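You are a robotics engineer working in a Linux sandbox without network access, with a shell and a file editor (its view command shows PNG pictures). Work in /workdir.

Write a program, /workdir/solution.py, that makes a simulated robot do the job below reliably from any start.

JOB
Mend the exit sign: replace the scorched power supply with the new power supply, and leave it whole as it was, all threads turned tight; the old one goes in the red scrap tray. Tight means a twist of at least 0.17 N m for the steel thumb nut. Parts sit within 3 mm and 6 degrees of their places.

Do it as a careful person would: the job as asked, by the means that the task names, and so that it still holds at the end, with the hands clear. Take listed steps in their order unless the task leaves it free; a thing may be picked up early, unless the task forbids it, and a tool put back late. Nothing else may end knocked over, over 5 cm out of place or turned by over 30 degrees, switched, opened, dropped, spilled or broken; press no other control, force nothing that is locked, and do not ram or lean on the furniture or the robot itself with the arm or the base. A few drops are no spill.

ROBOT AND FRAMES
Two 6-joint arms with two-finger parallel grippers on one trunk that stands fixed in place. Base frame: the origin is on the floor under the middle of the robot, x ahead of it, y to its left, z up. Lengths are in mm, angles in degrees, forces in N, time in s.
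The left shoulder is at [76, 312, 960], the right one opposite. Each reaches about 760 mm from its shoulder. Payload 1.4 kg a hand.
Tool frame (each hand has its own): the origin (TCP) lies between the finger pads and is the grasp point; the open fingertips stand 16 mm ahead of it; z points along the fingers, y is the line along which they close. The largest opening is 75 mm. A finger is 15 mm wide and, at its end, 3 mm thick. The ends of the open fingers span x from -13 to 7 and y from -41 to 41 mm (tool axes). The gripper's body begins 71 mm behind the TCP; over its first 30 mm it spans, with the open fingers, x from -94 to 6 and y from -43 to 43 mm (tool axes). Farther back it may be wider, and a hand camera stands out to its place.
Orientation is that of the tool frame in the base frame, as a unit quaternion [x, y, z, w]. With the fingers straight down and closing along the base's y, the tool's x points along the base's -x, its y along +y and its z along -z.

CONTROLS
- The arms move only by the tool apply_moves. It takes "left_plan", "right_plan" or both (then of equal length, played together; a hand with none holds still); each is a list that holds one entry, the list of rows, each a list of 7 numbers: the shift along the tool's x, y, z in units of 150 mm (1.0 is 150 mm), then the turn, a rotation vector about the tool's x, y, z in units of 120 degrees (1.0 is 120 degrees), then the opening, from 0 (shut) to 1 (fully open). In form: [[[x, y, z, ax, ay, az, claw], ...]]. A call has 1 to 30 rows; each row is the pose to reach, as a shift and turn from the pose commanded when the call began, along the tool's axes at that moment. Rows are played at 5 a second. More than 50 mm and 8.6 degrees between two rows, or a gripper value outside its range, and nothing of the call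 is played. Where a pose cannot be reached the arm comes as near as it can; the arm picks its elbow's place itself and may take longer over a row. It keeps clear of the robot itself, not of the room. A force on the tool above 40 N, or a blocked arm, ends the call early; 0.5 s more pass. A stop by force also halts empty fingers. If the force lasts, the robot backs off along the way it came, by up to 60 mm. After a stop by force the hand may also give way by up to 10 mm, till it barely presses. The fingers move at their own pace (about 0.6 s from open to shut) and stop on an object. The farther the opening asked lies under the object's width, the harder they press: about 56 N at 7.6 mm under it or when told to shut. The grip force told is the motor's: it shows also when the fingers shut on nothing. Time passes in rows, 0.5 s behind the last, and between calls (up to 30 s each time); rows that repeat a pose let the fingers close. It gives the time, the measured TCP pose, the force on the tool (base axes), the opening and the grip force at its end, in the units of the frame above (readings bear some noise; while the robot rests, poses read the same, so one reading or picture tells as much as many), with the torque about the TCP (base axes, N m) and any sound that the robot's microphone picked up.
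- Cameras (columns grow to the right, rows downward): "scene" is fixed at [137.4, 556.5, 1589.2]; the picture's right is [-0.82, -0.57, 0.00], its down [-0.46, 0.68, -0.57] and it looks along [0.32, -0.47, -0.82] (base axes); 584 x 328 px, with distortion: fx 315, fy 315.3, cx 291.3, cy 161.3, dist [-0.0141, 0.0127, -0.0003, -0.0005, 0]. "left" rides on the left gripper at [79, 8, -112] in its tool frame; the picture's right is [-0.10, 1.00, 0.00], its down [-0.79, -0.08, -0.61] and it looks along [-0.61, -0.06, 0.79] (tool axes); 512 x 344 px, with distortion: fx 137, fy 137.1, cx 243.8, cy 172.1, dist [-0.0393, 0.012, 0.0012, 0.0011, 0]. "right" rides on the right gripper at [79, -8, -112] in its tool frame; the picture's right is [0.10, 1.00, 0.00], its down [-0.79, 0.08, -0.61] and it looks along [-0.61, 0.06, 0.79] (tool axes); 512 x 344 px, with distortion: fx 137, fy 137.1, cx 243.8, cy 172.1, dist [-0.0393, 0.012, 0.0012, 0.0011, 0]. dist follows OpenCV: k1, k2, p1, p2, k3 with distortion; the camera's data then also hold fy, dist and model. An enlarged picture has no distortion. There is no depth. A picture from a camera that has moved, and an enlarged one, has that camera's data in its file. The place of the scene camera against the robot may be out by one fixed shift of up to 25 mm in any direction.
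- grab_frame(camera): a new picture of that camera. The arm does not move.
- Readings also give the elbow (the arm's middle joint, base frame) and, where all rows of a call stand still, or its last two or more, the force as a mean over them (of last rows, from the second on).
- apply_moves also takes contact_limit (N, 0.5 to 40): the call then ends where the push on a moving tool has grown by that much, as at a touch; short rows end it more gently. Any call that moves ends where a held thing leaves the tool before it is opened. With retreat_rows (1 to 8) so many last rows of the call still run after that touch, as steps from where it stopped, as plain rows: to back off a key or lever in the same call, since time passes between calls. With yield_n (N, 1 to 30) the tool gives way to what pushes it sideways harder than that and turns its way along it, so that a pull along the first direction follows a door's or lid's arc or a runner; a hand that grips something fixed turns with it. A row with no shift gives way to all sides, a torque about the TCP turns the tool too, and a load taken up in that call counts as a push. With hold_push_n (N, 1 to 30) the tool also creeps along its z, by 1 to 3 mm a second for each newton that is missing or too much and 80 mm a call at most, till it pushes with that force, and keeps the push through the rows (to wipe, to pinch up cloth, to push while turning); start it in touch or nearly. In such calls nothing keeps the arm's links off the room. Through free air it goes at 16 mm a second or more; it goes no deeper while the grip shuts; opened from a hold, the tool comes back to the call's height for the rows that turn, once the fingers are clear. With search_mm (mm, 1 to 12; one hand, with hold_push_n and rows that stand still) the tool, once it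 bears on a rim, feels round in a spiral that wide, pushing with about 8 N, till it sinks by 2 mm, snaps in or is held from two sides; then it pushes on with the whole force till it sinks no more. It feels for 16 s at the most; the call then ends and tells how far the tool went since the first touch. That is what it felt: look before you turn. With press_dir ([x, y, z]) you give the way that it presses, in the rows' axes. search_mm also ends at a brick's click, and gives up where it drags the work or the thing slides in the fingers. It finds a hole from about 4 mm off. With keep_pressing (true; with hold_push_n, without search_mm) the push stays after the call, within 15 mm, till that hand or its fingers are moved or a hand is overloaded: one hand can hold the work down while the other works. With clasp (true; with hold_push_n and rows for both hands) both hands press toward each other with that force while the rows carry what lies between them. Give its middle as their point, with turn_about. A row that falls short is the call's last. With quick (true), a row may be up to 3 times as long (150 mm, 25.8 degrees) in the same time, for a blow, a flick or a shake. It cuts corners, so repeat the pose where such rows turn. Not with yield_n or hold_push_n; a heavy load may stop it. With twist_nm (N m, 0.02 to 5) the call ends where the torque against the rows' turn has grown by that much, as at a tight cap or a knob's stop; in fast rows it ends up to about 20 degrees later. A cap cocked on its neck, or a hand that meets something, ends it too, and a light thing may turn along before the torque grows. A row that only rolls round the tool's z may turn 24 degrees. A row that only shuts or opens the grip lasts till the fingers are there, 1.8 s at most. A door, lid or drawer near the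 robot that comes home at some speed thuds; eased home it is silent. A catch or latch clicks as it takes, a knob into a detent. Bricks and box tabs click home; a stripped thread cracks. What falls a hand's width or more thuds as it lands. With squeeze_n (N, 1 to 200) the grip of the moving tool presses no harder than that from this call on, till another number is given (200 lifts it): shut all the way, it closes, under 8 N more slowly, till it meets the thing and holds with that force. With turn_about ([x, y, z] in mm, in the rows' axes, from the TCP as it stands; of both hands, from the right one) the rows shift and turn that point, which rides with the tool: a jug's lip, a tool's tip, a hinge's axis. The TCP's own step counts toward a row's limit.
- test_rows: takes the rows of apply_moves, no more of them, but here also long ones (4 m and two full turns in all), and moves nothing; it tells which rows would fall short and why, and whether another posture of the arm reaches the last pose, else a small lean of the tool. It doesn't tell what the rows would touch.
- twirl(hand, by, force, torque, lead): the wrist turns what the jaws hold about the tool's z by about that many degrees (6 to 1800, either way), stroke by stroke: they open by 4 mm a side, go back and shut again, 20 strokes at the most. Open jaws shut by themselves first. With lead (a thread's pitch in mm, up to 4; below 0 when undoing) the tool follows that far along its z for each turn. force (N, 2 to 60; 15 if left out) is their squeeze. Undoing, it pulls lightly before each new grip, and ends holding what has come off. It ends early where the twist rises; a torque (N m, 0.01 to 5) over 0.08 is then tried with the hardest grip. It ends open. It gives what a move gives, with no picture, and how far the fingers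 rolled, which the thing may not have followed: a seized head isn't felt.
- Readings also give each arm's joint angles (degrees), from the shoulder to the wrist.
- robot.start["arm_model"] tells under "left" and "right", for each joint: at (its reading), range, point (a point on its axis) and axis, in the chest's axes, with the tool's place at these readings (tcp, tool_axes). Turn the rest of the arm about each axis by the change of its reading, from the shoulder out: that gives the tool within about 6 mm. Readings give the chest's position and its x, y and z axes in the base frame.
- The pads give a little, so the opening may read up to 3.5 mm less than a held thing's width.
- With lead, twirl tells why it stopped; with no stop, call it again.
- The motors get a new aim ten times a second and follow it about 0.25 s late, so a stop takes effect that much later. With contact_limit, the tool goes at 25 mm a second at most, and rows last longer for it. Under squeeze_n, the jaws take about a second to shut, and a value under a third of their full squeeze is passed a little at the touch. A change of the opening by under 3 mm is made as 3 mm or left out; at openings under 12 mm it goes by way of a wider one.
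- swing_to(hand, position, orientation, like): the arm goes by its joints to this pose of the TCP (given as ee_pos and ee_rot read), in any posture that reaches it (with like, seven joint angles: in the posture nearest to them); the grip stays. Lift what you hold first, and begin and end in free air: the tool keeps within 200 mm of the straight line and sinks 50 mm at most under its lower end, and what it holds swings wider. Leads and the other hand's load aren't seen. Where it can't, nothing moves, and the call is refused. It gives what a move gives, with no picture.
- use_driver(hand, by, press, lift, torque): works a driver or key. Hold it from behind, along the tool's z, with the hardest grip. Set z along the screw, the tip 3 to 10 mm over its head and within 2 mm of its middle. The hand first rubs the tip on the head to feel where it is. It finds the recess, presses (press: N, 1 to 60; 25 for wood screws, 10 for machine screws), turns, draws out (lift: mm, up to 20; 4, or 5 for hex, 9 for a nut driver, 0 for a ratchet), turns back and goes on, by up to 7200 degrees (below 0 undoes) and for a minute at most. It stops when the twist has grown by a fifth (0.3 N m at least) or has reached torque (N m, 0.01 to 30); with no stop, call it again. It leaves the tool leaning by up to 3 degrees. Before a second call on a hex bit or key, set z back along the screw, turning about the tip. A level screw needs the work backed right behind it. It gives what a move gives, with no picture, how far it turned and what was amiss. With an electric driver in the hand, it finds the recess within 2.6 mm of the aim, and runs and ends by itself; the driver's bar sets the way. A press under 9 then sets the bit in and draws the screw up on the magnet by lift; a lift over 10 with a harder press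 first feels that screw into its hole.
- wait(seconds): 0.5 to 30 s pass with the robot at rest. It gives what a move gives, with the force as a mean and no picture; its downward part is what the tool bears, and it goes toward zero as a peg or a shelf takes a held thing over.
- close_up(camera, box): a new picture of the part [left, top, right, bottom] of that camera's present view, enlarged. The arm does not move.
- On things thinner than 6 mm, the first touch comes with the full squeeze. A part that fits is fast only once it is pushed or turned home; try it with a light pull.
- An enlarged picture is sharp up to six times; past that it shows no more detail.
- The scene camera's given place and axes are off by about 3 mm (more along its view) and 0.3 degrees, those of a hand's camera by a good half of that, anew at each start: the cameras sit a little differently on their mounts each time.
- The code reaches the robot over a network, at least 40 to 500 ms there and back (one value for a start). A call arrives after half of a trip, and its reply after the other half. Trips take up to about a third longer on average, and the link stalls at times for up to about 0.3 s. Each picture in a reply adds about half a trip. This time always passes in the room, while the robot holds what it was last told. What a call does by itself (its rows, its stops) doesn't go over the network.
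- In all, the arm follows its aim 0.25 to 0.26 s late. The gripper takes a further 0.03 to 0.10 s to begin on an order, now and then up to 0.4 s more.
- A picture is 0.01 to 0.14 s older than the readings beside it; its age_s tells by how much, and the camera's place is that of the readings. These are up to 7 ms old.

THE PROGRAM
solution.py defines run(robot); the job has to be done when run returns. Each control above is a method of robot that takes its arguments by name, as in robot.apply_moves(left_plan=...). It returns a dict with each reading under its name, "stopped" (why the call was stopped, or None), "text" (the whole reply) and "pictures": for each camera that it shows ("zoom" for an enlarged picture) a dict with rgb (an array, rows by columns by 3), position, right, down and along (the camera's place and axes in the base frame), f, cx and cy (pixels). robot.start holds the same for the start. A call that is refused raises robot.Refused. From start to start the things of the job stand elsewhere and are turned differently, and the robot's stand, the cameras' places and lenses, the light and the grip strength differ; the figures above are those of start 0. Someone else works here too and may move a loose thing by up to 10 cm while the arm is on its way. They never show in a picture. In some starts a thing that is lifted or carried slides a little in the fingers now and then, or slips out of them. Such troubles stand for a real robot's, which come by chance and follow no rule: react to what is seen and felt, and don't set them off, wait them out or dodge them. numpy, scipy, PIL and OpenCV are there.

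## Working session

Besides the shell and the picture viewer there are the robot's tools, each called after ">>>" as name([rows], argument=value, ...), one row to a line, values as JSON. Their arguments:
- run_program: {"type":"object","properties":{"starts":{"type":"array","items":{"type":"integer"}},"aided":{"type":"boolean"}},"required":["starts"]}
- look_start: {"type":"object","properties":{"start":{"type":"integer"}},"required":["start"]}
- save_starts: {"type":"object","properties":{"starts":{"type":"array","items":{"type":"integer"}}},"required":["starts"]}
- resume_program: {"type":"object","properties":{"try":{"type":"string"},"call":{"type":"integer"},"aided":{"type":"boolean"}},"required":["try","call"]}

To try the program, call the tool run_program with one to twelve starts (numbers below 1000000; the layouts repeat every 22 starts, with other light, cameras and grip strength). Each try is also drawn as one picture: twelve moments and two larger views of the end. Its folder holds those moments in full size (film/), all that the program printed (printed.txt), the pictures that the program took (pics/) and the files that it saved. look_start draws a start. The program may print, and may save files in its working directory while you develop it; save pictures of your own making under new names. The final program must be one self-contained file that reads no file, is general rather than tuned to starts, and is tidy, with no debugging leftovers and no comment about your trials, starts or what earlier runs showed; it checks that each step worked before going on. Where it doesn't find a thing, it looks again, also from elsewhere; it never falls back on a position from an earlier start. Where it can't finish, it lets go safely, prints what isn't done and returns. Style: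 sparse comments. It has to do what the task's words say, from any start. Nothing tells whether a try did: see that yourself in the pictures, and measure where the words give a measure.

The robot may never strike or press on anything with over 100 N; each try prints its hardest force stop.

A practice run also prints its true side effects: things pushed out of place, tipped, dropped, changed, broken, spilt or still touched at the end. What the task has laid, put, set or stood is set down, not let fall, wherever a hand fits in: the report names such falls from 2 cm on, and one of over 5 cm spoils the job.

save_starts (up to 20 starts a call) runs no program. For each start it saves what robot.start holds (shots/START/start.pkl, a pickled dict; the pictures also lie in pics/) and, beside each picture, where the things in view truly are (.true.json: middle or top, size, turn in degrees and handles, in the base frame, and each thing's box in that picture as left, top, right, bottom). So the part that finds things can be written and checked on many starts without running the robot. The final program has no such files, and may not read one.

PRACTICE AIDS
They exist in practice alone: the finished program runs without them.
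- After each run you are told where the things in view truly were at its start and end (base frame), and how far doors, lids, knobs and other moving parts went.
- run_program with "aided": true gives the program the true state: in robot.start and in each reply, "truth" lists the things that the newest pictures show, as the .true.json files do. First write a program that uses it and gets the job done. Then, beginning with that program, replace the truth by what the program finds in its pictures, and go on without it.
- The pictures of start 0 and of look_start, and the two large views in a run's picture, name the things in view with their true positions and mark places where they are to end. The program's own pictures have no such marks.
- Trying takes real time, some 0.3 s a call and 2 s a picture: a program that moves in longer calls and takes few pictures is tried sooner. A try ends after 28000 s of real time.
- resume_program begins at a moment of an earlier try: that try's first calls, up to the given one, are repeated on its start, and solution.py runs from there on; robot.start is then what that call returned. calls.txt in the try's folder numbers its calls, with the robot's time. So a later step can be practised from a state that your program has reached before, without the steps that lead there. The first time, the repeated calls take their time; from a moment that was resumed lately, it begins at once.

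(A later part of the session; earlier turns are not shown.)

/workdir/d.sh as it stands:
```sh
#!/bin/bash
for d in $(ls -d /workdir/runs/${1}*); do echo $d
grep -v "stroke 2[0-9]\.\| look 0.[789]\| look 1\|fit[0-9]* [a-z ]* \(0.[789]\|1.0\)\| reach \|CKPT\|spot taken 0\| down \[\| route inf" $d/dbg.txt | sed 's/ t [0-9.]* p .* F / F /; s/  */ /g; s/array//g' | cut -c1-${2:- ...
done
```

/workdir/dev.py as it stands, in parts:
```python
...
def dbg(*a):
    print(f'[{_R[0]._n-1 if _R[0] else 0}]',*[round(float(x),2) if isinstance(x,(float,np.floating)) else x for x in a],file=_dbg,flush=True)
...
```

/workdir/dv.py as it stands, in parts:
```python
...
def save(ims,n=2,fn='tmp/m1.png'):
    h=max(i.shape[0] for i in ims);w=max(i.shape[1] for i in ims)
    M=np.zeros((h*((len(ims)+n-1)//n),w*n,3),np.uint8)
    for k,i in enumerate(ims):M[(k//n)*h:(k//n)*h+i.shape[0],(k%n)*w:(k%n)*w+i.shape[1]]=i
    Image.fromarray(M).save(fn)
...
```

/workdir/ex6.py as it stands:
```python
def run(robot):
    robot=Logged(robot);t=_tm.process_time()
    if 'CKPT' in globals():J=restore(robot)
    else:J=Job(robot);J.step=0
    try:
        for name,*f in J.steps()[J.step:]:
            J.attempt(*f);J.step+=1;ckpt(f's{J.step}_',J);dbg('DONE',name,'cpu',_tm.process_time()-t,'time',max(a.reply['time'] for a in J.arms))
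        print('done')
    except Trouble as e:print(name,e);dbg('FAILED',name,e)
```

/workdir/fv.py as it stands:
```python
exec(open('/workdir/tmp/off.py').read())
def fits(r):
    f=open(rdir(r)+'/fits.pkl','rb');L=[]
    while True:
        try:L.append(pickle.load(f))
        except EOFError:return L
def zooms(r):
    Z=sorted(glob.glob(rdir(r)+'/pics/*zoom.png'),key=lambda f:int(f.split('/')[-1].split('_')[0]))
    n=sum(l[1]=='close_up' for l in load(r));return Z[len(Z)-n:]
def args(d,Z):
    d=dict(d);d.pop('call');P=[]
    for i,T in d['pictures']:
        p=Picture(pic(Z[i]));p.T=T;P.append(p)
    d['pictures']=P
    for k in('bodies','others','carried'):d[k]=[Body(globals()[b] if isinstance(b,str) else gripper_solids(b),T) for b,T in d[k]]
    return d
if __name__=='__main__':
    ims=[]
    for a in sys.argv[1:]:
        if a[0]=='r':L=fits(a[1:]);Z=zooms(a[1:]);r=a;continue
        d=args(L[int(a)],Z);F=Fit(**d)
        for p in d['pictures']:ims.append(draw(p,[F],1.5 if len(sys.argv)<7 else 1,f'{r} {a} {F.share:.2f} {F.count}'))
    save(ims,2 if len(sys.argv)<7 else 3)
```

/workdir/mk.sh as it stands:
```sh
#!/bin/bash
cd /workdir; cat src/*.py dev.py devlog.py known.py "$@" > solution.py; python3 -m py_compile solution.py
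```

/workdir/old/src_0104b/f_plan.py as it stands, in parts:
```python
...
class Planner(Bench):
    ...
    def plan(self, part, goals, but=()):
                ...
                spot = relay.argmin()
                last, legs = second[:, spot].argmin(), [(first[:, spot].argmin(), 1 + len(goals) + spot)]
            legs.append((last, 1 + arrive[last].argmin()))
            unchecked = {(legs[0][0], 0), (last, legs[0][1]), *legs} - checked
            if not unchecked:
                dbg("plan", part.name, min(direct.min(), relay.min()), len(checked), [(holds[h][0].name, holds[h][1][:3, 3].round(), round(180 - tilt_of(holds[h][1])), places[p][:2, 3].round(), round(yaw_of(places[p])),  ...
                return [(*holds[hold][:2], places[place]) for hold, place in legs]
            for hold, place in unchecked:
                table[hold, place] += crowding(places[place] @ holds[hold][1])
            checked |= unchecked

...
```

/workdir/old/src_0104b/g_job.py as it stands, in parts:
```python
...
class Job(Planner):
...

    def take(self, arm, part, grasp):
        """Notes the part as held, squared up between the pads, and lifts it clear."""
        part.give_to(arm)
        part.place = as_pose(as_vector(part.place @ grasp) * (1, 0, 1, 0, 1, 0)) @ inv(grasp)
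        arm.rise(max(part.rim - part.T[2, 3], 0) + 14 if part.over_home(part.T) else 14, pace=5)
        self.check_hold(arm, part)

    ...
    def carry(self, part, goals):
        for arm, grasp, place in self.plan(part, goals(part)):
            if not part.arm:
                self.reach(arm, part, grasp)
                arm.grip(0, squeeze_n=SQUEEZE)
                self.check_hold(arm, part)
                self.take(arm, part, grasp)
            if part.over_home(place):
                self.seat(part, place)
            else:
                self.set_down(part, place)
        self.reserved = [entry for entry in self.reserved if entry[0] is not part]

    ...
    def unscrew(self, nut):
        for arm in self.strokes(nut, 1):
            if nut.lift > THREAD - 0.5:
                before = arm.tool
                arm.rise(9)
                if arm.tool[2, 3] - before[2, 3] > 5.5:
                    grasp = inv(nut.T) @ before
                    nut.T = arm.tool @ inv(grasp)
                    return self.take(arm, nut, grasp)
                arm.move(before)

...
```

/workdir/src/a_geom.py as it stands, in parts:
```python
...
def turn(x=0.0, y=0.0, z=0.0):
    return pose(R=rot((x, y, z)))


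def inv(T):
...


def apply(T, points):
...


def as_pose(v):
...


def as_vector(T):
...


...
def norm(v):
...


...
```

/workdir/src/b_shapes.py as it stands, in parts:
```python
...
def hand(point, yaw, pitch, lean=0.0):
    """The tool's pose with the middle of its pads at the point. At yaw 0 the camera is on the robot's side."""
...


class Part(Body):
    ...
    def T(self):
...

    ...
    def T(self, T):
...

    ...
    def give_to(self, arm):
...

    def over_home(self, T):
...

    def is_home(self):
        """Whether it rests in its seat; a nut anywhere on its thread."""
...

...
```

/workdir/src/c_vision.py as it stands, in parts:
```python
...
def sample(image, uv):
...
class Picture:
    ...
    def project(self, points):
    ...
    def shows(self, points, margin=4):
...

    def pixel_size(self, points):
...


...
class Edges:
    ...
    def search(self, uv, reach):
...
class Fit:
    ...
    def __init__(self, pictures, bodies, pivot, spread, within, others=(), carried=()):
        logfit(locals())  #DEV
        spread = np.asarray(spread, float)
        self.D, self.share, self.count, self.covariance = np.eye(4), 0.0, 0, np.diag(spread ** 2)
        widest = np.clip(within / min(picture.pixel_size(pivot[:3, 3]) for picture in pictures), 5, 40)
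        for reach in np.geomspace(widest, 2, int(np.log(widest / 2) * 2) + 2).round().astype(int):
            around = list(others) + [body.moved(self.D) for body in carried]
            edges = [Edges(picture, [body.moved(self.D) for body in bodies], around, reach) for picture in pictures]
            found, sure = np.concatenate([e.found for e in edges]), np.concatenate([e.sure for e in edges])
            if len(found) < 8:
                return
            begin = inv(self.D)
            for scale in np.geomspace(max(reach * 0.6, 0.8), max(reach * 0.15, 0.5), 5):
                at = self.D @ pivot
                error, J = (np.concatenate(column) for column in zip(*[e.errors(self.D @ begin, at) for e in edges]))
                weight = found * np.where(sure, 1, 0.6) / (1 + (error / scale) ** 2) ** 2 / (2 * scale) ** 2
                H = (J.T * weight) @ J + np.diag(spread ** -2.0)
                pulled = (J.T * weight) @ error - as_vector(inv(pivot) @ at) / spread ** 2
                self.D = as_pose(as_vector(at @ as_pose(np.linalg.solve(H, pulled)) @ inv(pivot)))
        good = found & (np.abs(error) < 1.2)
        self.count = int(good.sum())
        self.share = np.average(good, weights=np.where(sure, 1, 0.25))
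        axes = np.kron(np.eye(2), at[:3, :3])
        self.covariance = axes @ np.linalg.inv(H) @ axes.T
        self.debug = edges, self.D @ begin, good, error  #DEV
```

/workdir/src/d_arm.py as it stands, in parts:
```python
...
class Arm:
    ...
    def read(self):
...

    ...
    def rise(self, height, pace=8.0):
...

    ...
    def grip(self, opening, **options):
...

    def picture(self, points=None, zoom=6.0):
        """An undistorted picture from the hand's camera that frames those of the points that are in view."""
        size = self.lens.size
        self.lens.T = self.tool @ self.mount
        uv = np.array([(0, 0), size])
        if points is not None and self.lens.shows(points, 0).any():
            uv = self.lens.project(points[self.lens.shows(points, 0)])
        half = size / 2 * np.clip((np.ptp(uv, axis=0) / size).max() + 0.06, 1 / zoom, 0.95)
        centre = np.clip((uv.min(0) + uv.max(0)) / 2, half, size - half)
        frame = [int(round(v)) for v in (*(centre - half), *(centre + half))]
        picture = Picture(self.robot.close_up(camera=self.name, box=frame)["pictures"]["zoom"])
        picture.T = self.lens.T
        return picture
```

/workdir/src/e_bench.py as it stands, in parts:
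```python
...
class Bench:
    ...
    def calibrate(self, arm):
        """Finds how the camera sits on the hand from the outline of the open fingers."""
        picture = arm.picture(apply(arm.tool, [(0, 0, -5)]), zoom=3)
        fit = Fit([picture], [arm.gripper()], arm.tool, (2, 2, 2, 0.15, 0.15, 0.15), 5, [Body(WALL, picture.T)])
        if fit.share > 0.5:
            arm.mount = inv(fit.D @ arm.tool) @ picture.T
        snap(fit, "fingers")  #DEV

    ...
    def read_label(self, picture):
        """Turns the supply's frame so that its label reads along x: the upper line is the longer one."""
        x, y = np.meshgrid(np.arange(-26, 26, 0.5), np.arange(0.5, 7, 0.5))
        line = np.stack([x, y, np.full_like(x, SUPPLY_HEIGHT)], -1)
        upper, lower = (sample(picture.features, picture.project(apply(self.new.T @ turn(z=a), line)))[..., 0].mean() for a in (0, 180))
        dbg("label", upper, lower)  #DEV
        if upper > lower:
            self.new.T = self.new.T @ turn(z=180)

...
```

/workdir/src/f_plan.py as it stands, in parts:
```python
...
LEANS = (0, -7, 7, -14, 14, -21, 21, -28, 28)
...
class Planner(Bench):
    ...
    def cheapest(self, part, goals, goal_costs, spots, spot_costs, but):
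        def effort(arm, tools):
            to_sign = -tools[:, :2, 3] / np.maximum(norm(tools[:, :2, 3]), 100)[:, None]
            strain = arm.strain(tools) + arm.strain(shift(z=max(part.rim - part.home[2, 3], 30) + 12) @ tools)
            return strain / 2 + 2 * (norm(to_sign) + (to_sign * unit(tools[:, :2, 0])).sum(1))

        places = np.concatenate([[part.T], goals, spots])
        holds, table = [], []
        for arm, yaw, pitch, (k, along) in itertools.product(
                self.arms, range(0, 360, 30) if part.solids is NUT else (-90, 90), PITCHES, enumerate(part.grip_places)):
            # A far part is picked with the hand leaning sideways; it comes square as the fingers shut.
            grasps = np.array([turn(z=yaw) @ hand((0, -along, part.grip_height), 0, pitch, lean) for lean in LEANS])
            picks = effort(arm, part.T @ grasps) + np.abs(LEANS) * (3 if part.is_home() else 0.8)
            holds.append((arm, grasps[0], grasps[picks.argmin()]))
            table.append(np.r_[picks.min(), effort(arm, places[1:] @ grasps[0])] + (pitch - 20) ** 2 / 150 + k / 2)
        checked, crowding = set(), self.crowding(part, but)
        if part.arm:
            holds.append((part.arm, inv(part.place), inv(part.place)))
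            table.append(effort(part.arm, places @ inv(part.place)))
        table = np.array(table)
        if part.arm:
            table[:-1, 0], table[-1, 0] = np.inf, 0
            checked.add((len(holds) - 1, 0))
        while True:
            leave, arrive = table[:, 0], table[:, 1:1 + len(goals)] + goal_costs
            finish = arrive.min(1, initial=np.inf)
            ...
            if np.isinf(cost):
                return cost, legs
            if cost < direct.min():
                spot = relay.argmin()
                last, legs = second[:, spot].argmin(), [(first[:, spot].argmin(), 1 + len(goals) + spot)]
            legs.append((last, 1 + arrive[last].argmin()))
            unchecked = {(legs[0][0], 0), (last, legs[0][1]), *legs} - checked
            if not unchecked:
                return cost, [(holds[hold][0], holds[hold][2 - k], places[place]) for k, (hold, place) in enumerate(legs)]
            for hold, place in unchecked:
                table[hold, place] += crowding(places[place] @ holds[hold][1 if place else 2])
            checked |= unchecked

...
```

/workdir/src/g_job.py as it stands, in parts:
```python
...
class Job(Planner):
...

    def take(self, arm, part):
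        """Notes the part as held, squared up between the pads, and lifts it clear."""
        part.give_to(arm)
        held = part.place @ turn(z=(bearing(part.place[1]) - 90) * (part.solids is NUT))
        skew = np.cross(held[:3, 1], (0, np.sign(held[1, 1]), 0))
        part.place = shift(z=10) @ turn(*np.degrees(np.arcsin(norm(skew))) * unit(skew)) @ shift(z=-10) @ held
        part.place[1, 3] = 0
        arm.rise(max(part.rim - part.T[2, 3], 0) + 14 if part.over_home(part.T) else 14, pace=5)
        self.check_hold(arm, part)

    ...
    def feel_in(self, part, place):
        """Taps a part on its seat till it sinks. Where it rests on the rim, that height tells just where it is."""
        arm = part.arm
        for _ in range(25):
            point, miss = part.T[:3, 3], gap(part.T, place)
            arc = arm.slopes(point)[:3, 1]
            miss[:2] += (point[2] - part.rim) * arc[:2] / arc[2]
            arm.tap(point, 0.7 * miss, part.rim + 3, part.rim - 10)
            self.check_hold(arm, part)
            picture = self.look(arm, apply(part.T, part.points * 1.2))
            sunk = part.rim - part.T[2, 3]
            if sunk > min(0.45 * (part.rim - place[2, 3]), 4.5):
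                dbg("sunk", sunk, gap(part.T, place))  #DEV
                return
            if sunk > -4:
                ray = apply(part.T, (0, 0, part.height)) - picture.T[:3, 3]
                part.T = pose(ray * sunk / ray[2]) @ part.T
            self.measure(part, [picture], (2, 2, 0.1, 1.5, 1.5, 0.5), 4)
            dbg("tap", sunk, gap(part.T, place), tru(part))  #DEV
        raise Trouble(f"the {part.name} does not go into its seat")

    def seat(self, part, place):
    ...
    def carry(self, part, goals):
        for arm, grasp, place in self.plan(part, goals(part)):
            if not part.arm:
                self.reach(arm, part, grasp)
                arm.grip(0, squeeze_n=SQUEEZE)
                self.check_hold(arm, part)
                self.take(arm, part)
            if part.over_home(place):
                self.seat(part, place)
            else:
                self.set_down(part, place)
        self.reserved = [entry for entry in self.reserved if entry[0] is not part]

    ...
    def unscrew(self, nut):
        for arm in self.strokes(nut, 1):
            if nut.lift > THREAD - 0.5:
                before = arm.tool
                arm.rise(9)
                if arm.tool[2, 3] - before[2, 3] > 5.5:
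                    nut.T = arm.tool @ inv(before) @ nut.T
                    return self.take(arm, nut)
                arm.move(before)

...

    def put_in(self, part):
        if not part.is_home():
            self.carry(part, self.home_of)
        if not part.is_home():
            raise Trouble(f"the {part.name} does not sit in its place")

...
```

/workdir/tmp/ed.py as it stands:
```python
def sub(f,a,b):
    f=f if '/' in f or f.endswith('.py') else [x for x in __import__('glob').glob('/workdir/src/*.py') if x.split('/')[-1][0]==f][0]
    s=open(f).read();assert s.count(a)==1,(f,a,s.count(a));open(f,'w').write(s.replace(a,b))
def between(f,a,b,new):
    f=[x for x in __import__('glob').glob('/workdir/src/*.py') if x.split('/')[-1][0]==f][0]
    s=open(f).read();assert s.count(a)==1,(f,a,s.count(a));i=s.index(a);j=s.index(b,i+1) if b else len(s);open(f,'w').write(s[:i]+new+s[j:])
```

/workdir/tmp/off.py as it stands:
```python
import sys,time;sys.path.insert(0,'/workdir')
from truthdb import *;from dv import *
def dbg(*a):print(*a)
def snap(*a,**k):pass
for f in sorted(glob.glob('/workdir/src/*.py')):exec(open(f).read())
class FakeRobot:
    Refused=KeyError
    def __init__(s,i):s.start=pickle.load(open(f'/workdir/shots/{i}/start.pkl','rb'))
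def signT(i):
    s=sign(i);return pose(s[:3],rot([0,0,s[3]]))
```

View /workdir/runs/029_start18/film.png

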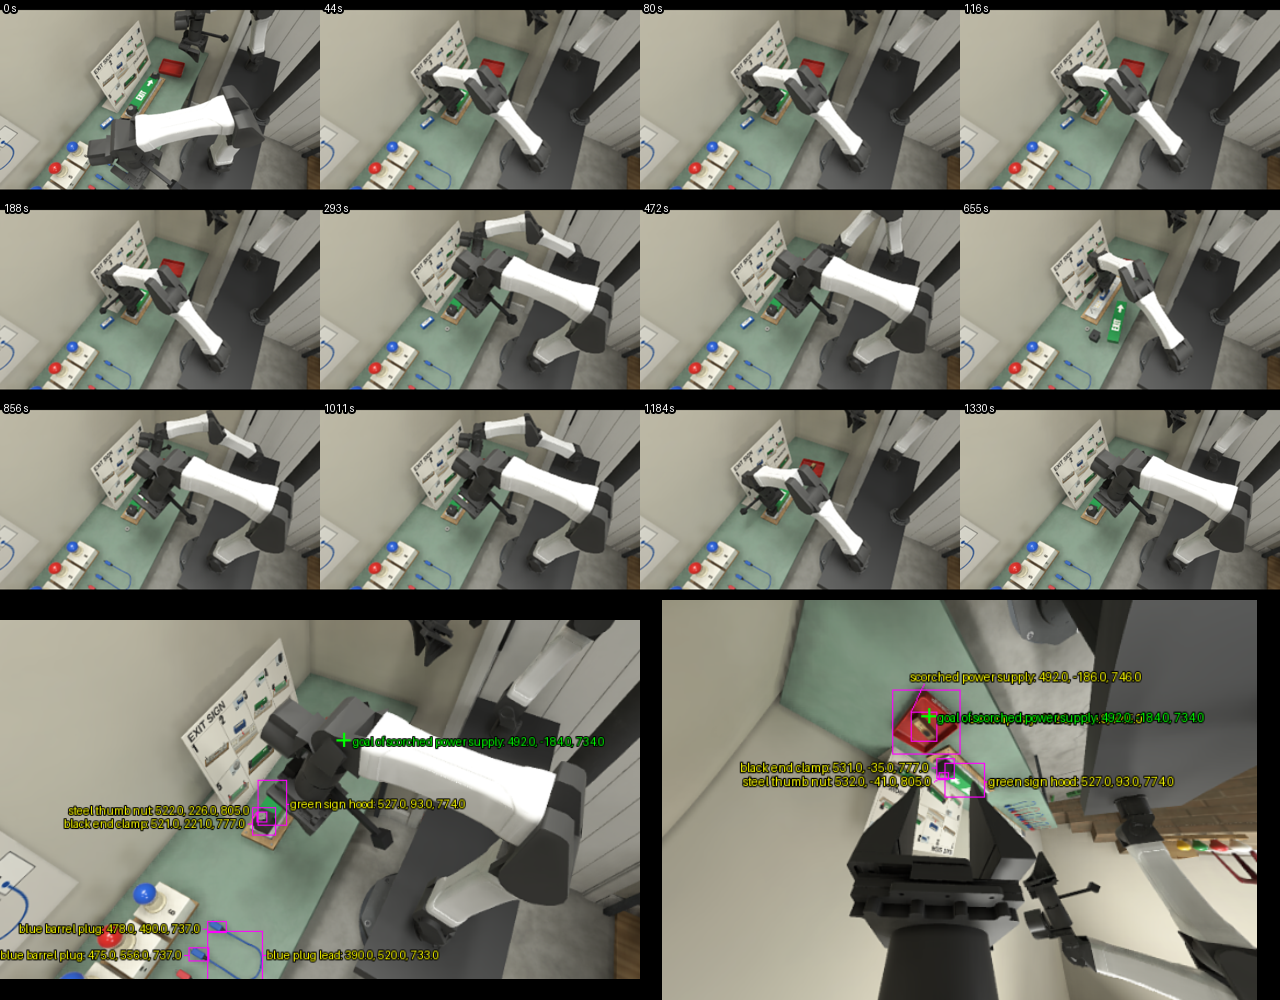

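```bash
cd /workdir; ./d.sh 029_start18 130 | grep -v "plan\|DONE\|stroke" | head -70; grep "fit\|TROU" runs/029_start17/dbg.txt | sed 's/  */ /g' | cut -c1-140 | sed -n 9,24p
```

```text
/workdir/runs/029_start18
[9] fit4 find 0.23 148
[9] fit5 find 0.26 184
[9] fit6 find 0.61 354
[9] fit7 find 0.14 109
[18] label 5.46 5.41
[146] !! apply_moves pop None None
[153] fit85 scorched supply 0.01 3 [-0.27 1. 0. 0. 0. -0.16]
[154] fit86 scorched supply 0.01 4 [-1.97 0.59 0.01 0. 0. 0.02]
[154] TROUBLE the scorched supply is not where it was
[177] fit111 look 0.62 81 left [2.02 1.41 1.36 0.31 0.22 0.29] [ 2.31 -0.43 0.73 0.02 -0.12 -0.17]
[179] fit113 look 0.52 35 left [1.98 1.29 1.24 0.3 0.22 0.29] [ 1.32 -0.12 0.82 -0.05 -0.06 -0.06]
[179] fit114 look 0.53 36 left [1.98 1.29 1.24 0.3 0.22 0.29] [ 2.07 0.18 0.48 -0.07 -0.11 -0.35]
[181] fit116 look 0.5 32 left [1.98 1.3 1.24 0.3 0.22 0.29] [ 0.34 -0.36 0.38 -0.02 -0.03 -0.06]
[181] fit117 look 0.51 33 left [1.98 1.3 1.24 0.3 0.22 0.29] [ 0.87 -0.14 0.1 -0.05 -0.11 -0.36]
[183] fit119 look 0.55 37 left [1.98 1.29 1.25 0.3 0.22 0.29] [-0.63 -0.28 -0.24 0. 0. -0.07]
[183] fit120 look 0.51 36 left [1.98 1.29 1.25 0.3 0.22 0.29] [-0.1 -0.18 -0.68 -0.06 -0.03 -0.28]
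[190] tap 1.43 [ 1.56 -0.67 -5.4 0.3 -0.46 0.05] [([0.6, -1.0, 38.0], 0, 7)]
[192] tap -0.44 [ 1.33 -0.73 -5.4 0.56 -0.68 -0.03] [([0.6, -1.0, 38.0], 0, 7)]
[194] tap 0.27 [ 1.71 -0.83 -5.4 0.64 -0.84 0.18] [([0.7, -0.0, 38.0], 0, 7)]
[196] tap -0.1 [ 1.65 -0.91 -5.4 0.7 -0.79 0.19] [([0.7, -0.0, 38.0], 0, 7)]
[198] tap 0.49 [ 1.75 1.42 -5.4 1.64 -0.64 -0.1 ] [([0.6, -2.0, 37.0], 1, 7)]
[200] tap -0.03 [ 1.8 1.63 -5.4 1.83 -0.87 -0.11] [([0.6, -2.0, 37.0], 0, 7)]
[202] tap -0.07 [ 1.7 1.75 -5.41 2.13 -0.78 -0.12] [([0.6, -2.0, 37.0], 1, 7)]
[204] tap 0.07 [ 1.69 1.82 -5.41 2.74 -0.81 -0.19] [([0.6, -2.0, 37.0], 1, 7)]
[206] tap -0.04 [ 1.61 1.64 -5.41 2.88 -0.76 -0.26] [([0.6, -2.0, 37.0], 1, 6)]
[208] tap -0.12 [ 1.61 0.63 -5.41 2.84 -0.77 -0. ] [([0.6, -1.0, 37.0], 0, 6)]
[210] tap 0.11 [ 1.56 -0.12 -5.41 3.27 -0.72 -0.13] [([0.7, -0.0, 37.0], 1, 6)]
[212] tap 0.29 [ 1.74 -0.56 -5.41 3.44 -0.56 -0.12] [([0.7, 1.0, 37.0], 0, 6)]
[214] tap -0.24 [ 1.56 -0.88 -5.4 3.64 -0.36 -0.1 ] [([0.7, 1.0, 37.0], 0, 6)]
[216] tap 1.32 [ 2.93 -0.7 -5.4 3.98 -0.72 -0.1 ] [([0.7, 1.0, 36.0], 0, 6)]
[218] tap 1.18 [ 3.7 0.1 -5.41 4. -0.83 -0.04] [([0.7, -0.0, 35.0], 0, 3)]
[220] tap -0.5 [ 3.14 0.16 -5.39 4.01 -0.59 -0.13] [([0.7, -0.0, 36.0], 0, 3)]
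[222] tap 0.99 [ 4.28 0.01 -5.38 3.9 -1.05 -0.14] [([0.7, -0.0, 35.0], 1, 3)]
[224] tap -0.49 [ 3.75 0.06 -5.4 3.83 -0.8 -0.12] [([0.7, -0.0, 35.0], 1, 3)]
[226] fit161 new supply 0.69 50 [ 0. 0.19 -0.02 0.29 0.4 -0.05]
[226] tap 0.58 [ 1.16 -0.16 -5.38 3.74 -0.92 0. ] [([0.7, -0.0, 35.0], 0, 3)]
[228] tap -0.04 [ 1.1 -0.12 -5.4 3.55 -0.87 0. ] [([0.7, -0.0, 35.0], 1, 3)]
[230] tap -0.71 [ 0.25 0.06 -5.4 3.41 -0.34 -0.03] [([0.7, -0.0, 36.0], 1, 3)]
[232] tap 0.44 [ 0.87 -0.17 -5.38 3.46 -0.46 -0.09] [([0.7, -0.0, 35.0], 1, 3)]
[234] tap 0.12 [ 1.1 -0.21 -5.4 3.19 -0.42 -0.12] [([0.7, -0.0, 35.0], 1, 3)]
[236] tap -0.21 [ 0.79 -0.2 -5.39 3.15 -0.44 -0.16] [([0.7, -0.0, 35.0], 1, 3)]
[238] fit173 new supply 0.69 52 [-0.07 0.18 -0.01 0.22 0.23 -0.05]
[238] tap 0.4 [ 1.3 -0.4 -5.39 2.86 -0.52 -0.11] [([0.7, -0.0, 35.0], 1, 3)]
[238] TROUBLE the new supply does not go into its seat
[247] tap -1.75 [-5.02 0.09 -5.4 -0.27 1.73 0.38] [([7.7, -0.3, 37.0], 0, 3)]
[249] tap -0.12 [-4.34 0.28 -5.4 -0.19 1.75 0.27] [([5.7, -0.2, 37.0], 0, 2)]
[251] tap -0.34 [-2.09 -0.25 -5.4 -0.33 1.18 0.02] [([3.7, -0.1, 38.0], 0, 2)]
[253] tap -0.08 [-0.79 0.38 -5.4 -0.19 0.78 0.01] [([2.7, -0.1, 38.0], 0, 2)]
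[255] tap -0.05 [-0.55 0.29 -5.4 -0.16 0.63 -0.05] [([1.7, -0.1, 38.0], 0, 1)]
[257] tap -0.03 [-0.47 -0.21 -5.4 -0.44 0.66 0.02] [([1.7, -0.1, 38.0], 0, 2)]
[259] sunk 2.66 [ 1.75 -0.29 -2.74 -0.46 0.12 -0. ]
[261] !! apply_moves snap None None
[261] push 10 [-1.21 -1.1 -1.18 0.02 0.05 0.25] F [1.9, -1.0, 11.9] T [0.09, 0.25, 0.02] w 23.5 27.0 ('heard', 'snap')
[264] seated [-0.55 0.16 0.51 0.36 0.24 0.46] [([-0.3, 0.0, 33.0], 1, 0)]
[275] sunk 7.64 [-1.54 0.43 0.14 0.51 0.21 0.26]
[278] seated [ 0.19 1.32 0.74 0.18 -0.31 0.12] [([-0.3, 0.0, 44.0], 0, 0)]
[280] fit201 look 0.68 133 left [1.43 1.27 0.82 0.28 0.22 0.29] [ 1.74 0.49 0.7 0.18 -0.06 -0.04]
[284] route -85.02 50.21 300 0
[289] sunk 11.44 [ 0.64 0.53 -44.56 0.68 0.13 0.49]
[292] seated [-0.4 -0.41 0.05 -0.24 -0.5 0.29] [([-128.5, -1.0, 47.0], 0, 0)]
[304] sunk 13.11 [ -0.62 0.54 -42.89 0.97 0.45 -0.48]
[307] seated [-0.4 -0.63 -0.02 -0.57 0.25 0.08] [([128.7, -1.1, 47.0], 180, 0)]
[313] route -95.18 31.13 300 0
[318] tap 0.47 [ -0.91 0.49 -15.2 0.44 0.39 0.23] [([135.7, -1.3, 91.0], 6, 1)]
[320] tap 0.06 [ -0.85 0.39 -15.2 0.62 0.61 0.23] [([135.7, -1.3, 91.0], 6, 1)]
[322] tap 0.07 [ -0.83 0.16 -15.2 0.61 0.65 0.23] [([135.7, -1.3, 91.0], 6, 1)]
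[324] tap 0.03 [ -0.7 -0.07 -15.2 0.24 0.65 -0.04] [([135.8, -0.3, 91.0], 6, 1)]
[326] tap -0.01 [ -0.5 -0.36 -15.2 0.23 0.45 0.01] [([135.8, -0.3, 91.0], 6, 0)]
[328] sunk 9.97 [ 0.98 -0.49 -5.23 0.79 0.29 -0.21]
[17] fit19 find scrap tray 0.86 82 [294.34 -51.88 0.4 0.09 -0.11 64.78] [0.86, 0.54, 0.16, 0.28, 0.05, 0.09, 0.86, 0.54, 0.16, 0.28, 0.05, 0
[18] fit31 find new supply 0.99 67 [-164.6 -125.5 -0.17 -0.02 -0.01 122.02] [0.99, 0.25, 0.09, 0.06, 0.1, 0.99, 0.99, 0.25, 0.09, 0.07, 0.09
[20] fit32 look 0.96 531 right [3.05 5.91 7.97 0.56 0.62 0.36] [-0.76 0.99 -0.16 -0.06 -0.43 -0.03]
[20] fit33 left thumb nut 0.0 0 [0. 0. 0. 0. 0. 0.]
[21] fit34 left thumb nut 0.29 26 [ 0.13 -0.07 -0.33 -0.05 0.26 0. ]
[21] TROUBLE the left thumb nut is not where it was
[25] fit35 look 0.99 283 left [4.24 4.27 5.86 0.68 0.39 0.54] [-0.65 -0.59 -0.4 -0.12 0. 0.14]
[26] fit36 look 0.98 519 right [1.62 2.03 1.25 0.39 0.33 0.33] [-0.76 -0.46 -0.28 -0.06 0.09 0.3 ]
[29] fit37 find left thumb nut 0.8 7 [-190.17 47.4 -0.03 0. -0. 144.6 ] [0.8]
[30] fit38 find left thumb nut 0.1 8 [-279.72 164.78 -0.02 -0. -0. 133.1 ] [0.1]
[31] fit39 find left thumb nut 0.78 31 [-134.03 0.02 66.95 -0.01 0.01 0.03] [0.78]
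[33] fit40 look 0.97 538 right [1.74 2.16 1.35 0.36 0.35 0.32] [-0.05 0.39 -0.14 0.03 -0.07 -0.15]
[33] fit41 left thumb nut 0.0 0 [0. 0. 0. 0. 0. 0.]
[34] fit42 left thumb nut 0.29 29 [-0.01 -0.08 -0.23 -0.16 -0.01 0.01]
[34] TROUBLE the left thumb nut is not where it was
[38] fit43 look 0.99 287 left [4.06 4.11 5.61 0.65 0.39 0.52] [-0.52 -0.42 -0.63 -0.1 0.01 0.13]
```

```bash
cd /workdir; grep "^\[18[4-9]\]\|^\[19[0]\]" runs/029_start18/dbg.txt | sed 's/  */ /g' | cut -c1-140; python3 fv.py r29_17 33 34 39 r29_18 85 86 113 123 125 161
```

```text
[185] route inf 118.27 300 0
[187] fit122 look 0.98 285 left [1.69 1.35 0.95 0.27 0.23 0.29] [-0.82 -0.54 -0.32 0.13 0.2 -0.02]
[187] fit123 new supply 0.93 68 [ 0.22 0.41 -0.32 -0.18 -0.2 -0.24]
[190] fit124 look 0.97 286 left [1.68 1.31 0.93 0.27 0.23 0.29] [-0.65 -0.2 0.64 0.19 0.2 -0.02]
[190] fit125 new supply 0.81 71 [-0.53 0.05 0. -0.16 0.43 -0.28]
[190] tap 1.43 [ 1.56 -0.67 -5.4 0.3 -0.46 0.05] [([0.6, -1.0, 38.0], 0, 7)]
```

View /workdir/tmp/m1.png

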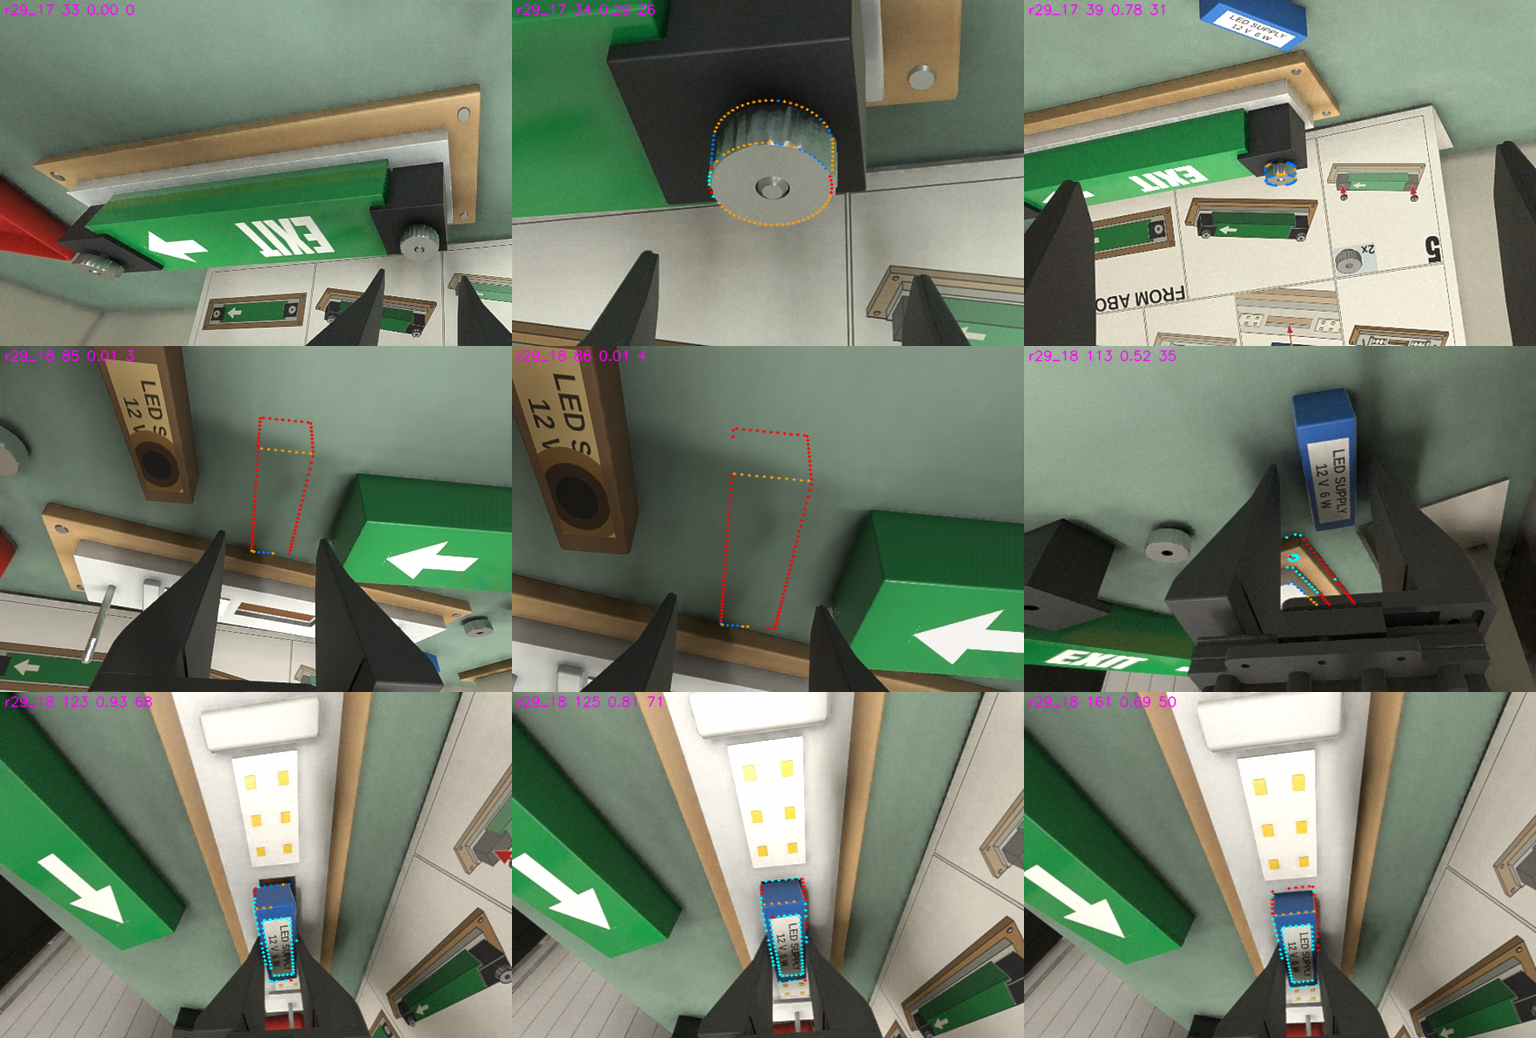

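```bash
cd /workdir && cat > tmp/e.py <<'E'
exec(open('/workdir/tmp/ed.py').read())
sub('c','''            if len(found) < 8:
                return
''','''            if len(found) < 8:
                if reach > 6:
                    continue
                return
''')
between('d','    def picture(self','        half = size','''    def picture(self, points=None):
        """An undistorted picture from the hand's camera that frames those of the points that are in view."""
        size = self.lens.size
        self.lens.T = self.tool @ self.mount
        uv, zoom = np.array([(0, 0), size]), 1.0
        if points is not None and self.lens.shows(points, 0).any():
            points = points[self.lens.shows(points, 0)]
            uv, zoom = self.lens.project(points), np.clip(self.lens.pixel_size(points).mean() / 0.35, 2, 6)
''')
sub('e',', [(0, 0, -5)]), zoom=3)',', [(0, 0, -5)]))')
between('f','            # A far part is picked','        checked, crowding','''            # A far part may be picked with the hand leaning sideways, but is not seated from such a grip.
            grasps = np.array([turn(z=yaw) @ hand((0, -along, part.grip_height), 0, pitch, lean) for lean in LEANS])
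            lean = np.argmin(effort(arm, part.T @ grasps) + np.abs(LEANS) * (3 if part.is_home() else 1.5))
            holds.append((arm, grasps[lean]))
            table.append(effort(arm, places @ grasps[lean]) + (pitch - 20) ** 2 / 150 + k / 2 + abs(LEANS[lean]))
            if lean and any(part.over_home(goal) for goal in goals[:1]):
                table[-1][1:1 + len(goals)] = np.inf
''')
sub('f','inv(part.place), inv(part.place)))','inv(part.place)))')
sub('f','[(holds[hold][0], holds[hold][2 - k], places[place]) for k, (hold, place) in enumerate(legs)]','[(*holds[hold], places[place]) for hold, place in legs]')
sub('f','holds[hold][1 if place else 2]','holds[hold][1]')
between('g','    def take(self','        arm.rise(max(','''    def take(self, arm, part, grasp):
        """Notes the part as held, squared up between the pads, and lifts it clear."""
        part.give_to(arm)
        part.place = as_pose(as_vector(part.place @ grasp) * (1, 0, 1, 0, 1, 0)) @ inv(grasp)
''')
sub('g','                self.take(arm, part)','                self.take(arm, part, grasp)')
sub('g','''                    nut.T = arm.tool @ inv(before) @ nut.T
                    return self.take(arm, nut)''','''                    grasp = inv(nut.T) @ before
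                    nut.T = arm.tool @ inv(grasp)
                    return self.take(arm, nut, grasp)''')
sub('g','''    def put_in(self, part):
''','''    def put_in(self, part):
        if part.arm:
            self.carry(part, self.spots)
''')
sub('g','for _ in range(25):','for _ in range(18):')
E
python3 tmp/e.py; python3 fv.py r29_17 33; V=plan python3 kin.py 0 0 18 | grep "new\|^18" | sed 's/array//g; s/  */ /g' | cut -c1-200;  ./mk.sh ex6.py; ./d.sh 029_start18 130 | grep -v "plan\|DONE\|stroke" | tail -n +71
```

```text
 plan new supply 32.931563272078634 0 [('left', ([ 3., -1., 26.]), 21, ([ -12., -114.]), 150, -120), ('left', ([-14., -0., 26.]), 25, ([0., 0.]), 0, -90)]
 plan new supply 32.931563272078634 0 [('left', ([ 3., -1., 26.]), 21, ([ -12., -114.]), 150, -120), ('left', ([-14., -0., 26.]), 25, ([0., 0.]), 0, -90)]
18 ok cpu 40 rows 2213 trunk 85 cost 33 legs 19 zmax 297 []
[331] seated [ 0.04 0.47 6.14 -0.02 0.01 -0. ] [([133.8, -0.3, 81.0], 6, 0)]
[383] tight 0.34 [ 0.35 0.58 0.19 -0.02 0.86 2.58]
[385] screwed [0. 0. 0. 0. 0. 0.] [([133.8, -0.3, 75.0], 5, 0)]
[392] route -73.39 32.05 300 0
[397] tap 0.02 [ 0.34 0.35 -15.2 0.2 0.58 0.04] [([-135.5, -0.7, 91.0], -133, 1)]
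[399] sunk 9.66 [-1.35 -0.52 -5.54 0.37 1.04 0.18]
[402] seated [ 0.04 0.42 6.31 -0.02 0.01 0. ] [([-133.4, 0.2, 81.0], -132, 0)]
[453] tight 0.39 [ 0. -0.6 0.3 0.04 -1.15 -2.46]
[455] screwed [0. 0. 0. 0. 0. 0.] [([-133.4, 0.2, 75.0], -147, 0)]
[460] final hood [-0.24 0.42 0.65 0.4 -0. 0.05]
[462] final left end clamp [-1.05 -0.71 0.54 -0.03 0.13 0.53]
[464] final right end clamp [-0.12 -0.87 0.59 -0.23 0.1 1.47]
[466] fit262 left thumb nut 0.67 32 [-0.08 0.52 0.53 -0.12 -0.11 0.01]
[466] final left thumb nut [-0.08 0.52 0.53 -0.12 -0.11 0.01]
[468] final right thumb nut [ 0.18 0.34 0.83 -0. -0.1 -0.01]
```

>>> run_program(starts=[17,20], aided=true)

```text
start 17: the program ran to its end; ended at 1164 s after 401 calls; force stops 0; side effects: none; picture: runs/030_start17/film.png
truly, at the start (base frame, mm): green sign hood middle [474.0, -270.0, 787.0], turned -133.0 degrees; black end clamp middle [562.0, -177.0, 789.0], turned -133.0 degrees; black end clamp middle [386.0, -363.0, 789.0], turned 47.0 degrees; new power supply middle [495.0, -63.0, 755.0], turned -11.0 degrees; steel thumb nut middle [566.0, -172.0, 817.0], turned -133.0 degrees; steel thumb nut middle [382.0, -367.0, 817.0], turned -133.0 degrees; scrap tray top [234.0, -449.0, 747.0], turned -159.0 degrees; red scrap tray middle [234.0, -449.0, 758.0], turned -159.0 degrees; exit sign leaflet middle [606.0, -336.0, 892.0], turned -131.0 degrees
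truly, at the end (base frame, mm): green sign hood middle [474.0, -270.0, 787.0], turned -133.0 degrees; black end clamp middle [561.0, -177.0, 789.0], turned -133.0 degrees; black end clamp middle [385.0, -363.0, 789.0], turned 47.0 degrees; new power supply middle [474.0, -270.0, 776.0], turned -133.0 degrees; steel thumb nut middle [566.0, -172.0, 817.0], turned 107.0 degrees; steel thumb nut middle [382.0, -367.0, 817.0], turned -159.0 degrees; scorched power supply middle [233.0, -448.0, 759.0], turned -129.0 degrees; scrap tray top [234.0, -449.0, 747.0], turned -159.0 degrees; red scrap tray middle [234.0, -449.0, 758.0], turned -159.0 degrees; exit sign leaflet middle [606.0, -336.0, 892.0], turned -131.0 degrees
done

start 20: the program ran to its end; ended at 1168 s after 392 calls; force stops 0; side effects: none; picture: runs/030_start20/film.png
truly, at the start (base frame, mm): green sign hood middle [531.0, 41.0, 791.0], turned -97.0 degrees; black end clamp middle [546.0, 168.0, 793.0], turned -97.0 degrees; black end clamp middle [516.0, -86.0, 793.0], turned 83.0 degrees; new power supply middle [428.0, 175.0, 759.0], turned -29.0 degrees; steel thumb nut middle [546.0, 174.0, 821.0], turned -97.0 degrees; steel thumb nut middle [516.0, -92.0, 821.0], turned -97.0 degrees; scrap tray top [406.0, -204.0, 751.0], turned -125.0 degrees; red scrap tray middle [406.0, -204.0, 762.0], turned -125.0 degrees; blue plug lead middle [461.0, 484.0, 750.0]; red plug lead middle [474.0, 599.0, 750.0]; blue barrel plug middle [543.0, 442.0, 754.0], turned -97.0 degrees; blue barrel plug middle [551.0, 507.0, 754.0], turned -97.0 degrees; red barrel plug middle [556.0, 556.0, 754.0], turned -97.0 degrees; red barrel plug middle [564.0, 621.0, 754.0], turned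 -97.0 degrees; exit sign leaflet middle [670.0, -63.0, 896.0], turned -98.0 degrees
truly, at the end (base frame, mm): green sign hood middle [531.0, 41.0, 791.0], turned -97.0 degrees; black end clamp middle [546.0, 169.0, 793.0], turned -96.0 degrees; black end clamp middle [515.0, -87.0, 793.0], turned 85.0 degrees; new power supply middle [531.0, 41.0, 780.0], turned -97.0 degrees; steel thumb nut middle [546.0, 174.0, 821.0], turned -83.0 degrees; steel thumb nut middle [516.0, -92.0, 821.0], turned -98.0 degrees; scorched power supply middle [395.0, -194.0, 763.0], turned -50.0 degrees; scrap tray top [406.0, -204.0, 751.0], turned -125.0 degrees; red scrap tray middle [406.0, -204.0, 762.0], turned -125.0 degrees; blue plug lead middle [461.0, 484.0, 750.0]; blue barrel plug middle [543.0, 442.0, 754.0], turned -97.0 degrees; blue barrel plug middle [551.0, 507.0, 754.0], turned -97.0 degrees; exit sign leaflet middle [670.0, -63.0, 896.0], turned -98.0 degrees; red plug lead middle [474.0, 599.0, 750.0]; red barrel plug middle [556.0, 556.0, 754.0], turned -97.0 degrees
done
```

```bash
cd /workdir && cat > sm.py <<'E'
import sys,glob,re,numpy as np
for a in sys.argv[1:]:
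  for d in sorted(glob.glob(f'/workdir/runs/{a}*')):
    L=open(d+'/dbg.txt').read().splitlines();taps=[];n=0;seat=[];low=[];ev=[];tight=[];lab=[];fin=[];lk=0;push=[]
    vec=lambda l:np.array(re.search(r'\] [a-z ]*\[([^\]]*)\]',l).group(1).split(),float)
    for l in L:
        w=l.split()
        if len(w)<2:continue
        if w[1]=='tap':n+=1
        if w[1]=='sunk':taps.append(n+1);n=0
        if w[1]=='seated':v=vec(l);seat.append(round(float(np.linalg.norm(v[:3])),1))
        if w[1]=='final':v=vec(l);fin.append(round(float(np.linalg.norm(v[:3])),1))
        if w[1]=='tight':tight.append(w[2])
        if w[1]=='push':push.append(w[2])
        if w[1]=='label':lab.append(round(float(w[2])-float(w[3]),2))
        if w[1] in('TROUBLE','FAILED'):ev.append(w[0]+' '.join(w[2:])[:70])
        if w[1]=='!!':ev.append(w[0]+' '.join(x for x in w[3:] if x!='None')[:60])
        m=re.match(r'\[\d+\] +fit(\d+) ([a-z ]+) ([\d.]+) (\d+)',l)
        if m and not m[2].startswith('find'):
            if m[2]=='look':lk+=float(m[3])<=0.62
            elif float(m[3])<0.62:low.append(f'{m[1]}:{m[2].split()[-1]}{m[3]}')
    print(d.split('/')[-1],'taps',*taps,'| seat',*seat,'| fin',*fin,'| tight',*tight,'| push',*push,'| label',*lab,'| badlooks',lk,'| low',*low[:10]);print('   ','; '.join(ev[:14]))
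E
python3 sm.py 029_start18 030
```

```text
029_start18 taps 32 1 1 1 6 2 | seat 0.8 1.5 0.6 0.7 6.2 6.3 | fin 0.8 1.4 1.1 0.7 0.9 | tight 0.34 0.39 | push 10 | label 0.05 | badlooks 7 | low 85:supply0.01 86:supply0.01
    [146]pop; [154]the scorched supply is not where it was; [238]the new supply does not go into its seat; [261]snap
030_start17 taps 2 1 1 1 4 2 | seat 0.7 0.8 0.7 0.7 5.9 5.7 | fin 0.4 0.6 0.4 0.4 0.6 | tight 0.39 0.45 | push 10 18 | label -0.07 | badlooks 6 | low
    [150]pop; [185]snap
030_start20 taps 1 1 1 1 1 10 | seat 0.8 1.2 0.6 1.2 5.8 6.5 | fin 1.0 0.9 2.0 0.7 0.4 | tight 0.34 0.46 | push 10 | label -0.07 | badlooks 0 | low 172:nut0.59
    [155]pop; [173]snap
```

```bash
cd /workdir && cat > tmp/t3.py <<'E'
import sys,re;sys.path.insert(0,'/workdir')
exec(open('/workdir/fv.py').read().split("if __name__")[0])
ims=[]
for d in sorted(glob.glob('runs/0[23]*')):
    r=d[5:8]+'_'+d.split('start')[1]
    try:t=open(d+'/dbg.txt').read()
    except:continue
    m=re.findall(r'fit(\d+) find new supply [\d.]+ \d+ \[([^\]]*)\][^\n]*\n[^\n]*label',t)
    if not m:continue
    try:a=args(fits(r)[int(m[0][0])],zooms(r))
    except Exception as e:continue
    p=a['pictures'][0];T=as_pose(np.array(m[0][1].split(),float))
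    x,y=np.meshgrid(np.arange(-32,32,.2),np.arange(12,-12,-.2))
    ims.append(sample(p.rgb,p.project(apply(T,np.stack([x,y,x*0+24],-1)))).astype(np.uint8))
    x,y=np.meshgrid(np.r_[-24:-19:.5,19:24:.5],np.arange(1.5,6,.5));line=np.stack([x,y,x*0+24],-1)
    v=[sample(p.features,p.project(apply(T@turn(z=a),line)))[...,0] for a in(0,180)]
    print(r,round(float(v[0].mean()-v[1].mean()),2),end='; ')
save(ims,4)
E
python3 tmp/t3.py
```

```text
026_4 -0.17; 026_8 0.2; 027_4 -0.19; 027_8 0.2; 028_17 -0.16; 028_8 0.2; 029_17 -0.16; 029_18 0.13; 030_17 -0.16; 030_20 -0.15; 
```

View /workdir/tmp/m1.png

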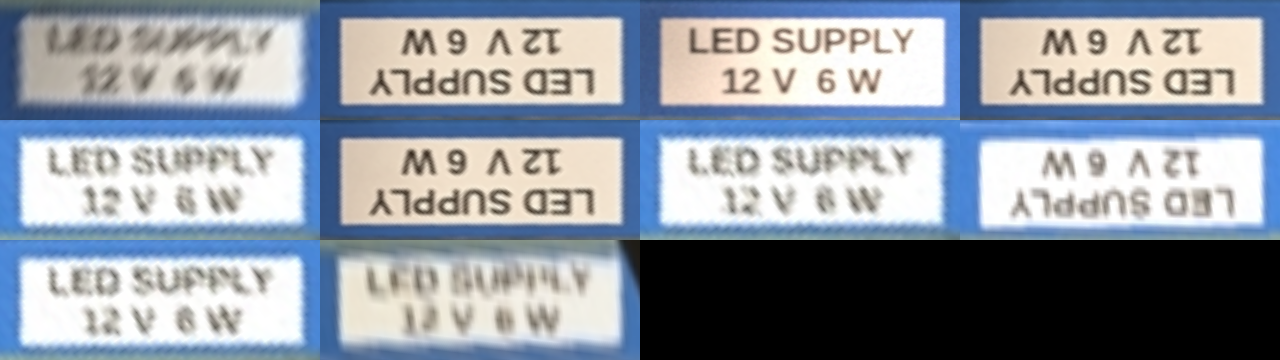

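```bash
cd /workdir && cat > tmp/e.py <<'E'
exec(open('/workdir/tmp/ed.py').read())
sub('e','np.meshgrid(np.arange(-26, 26, 0.5), np.arange(0.5, 7, 0.5))','np.meshgrid(np.r_[-22.5:-16.5:0.5, 17:23:0.5], np.arange(1.5, 6.5, 0.5))')
E
python3 tmp/e.py; ./mk.sh ex6.py
```

```text
(no output)
```

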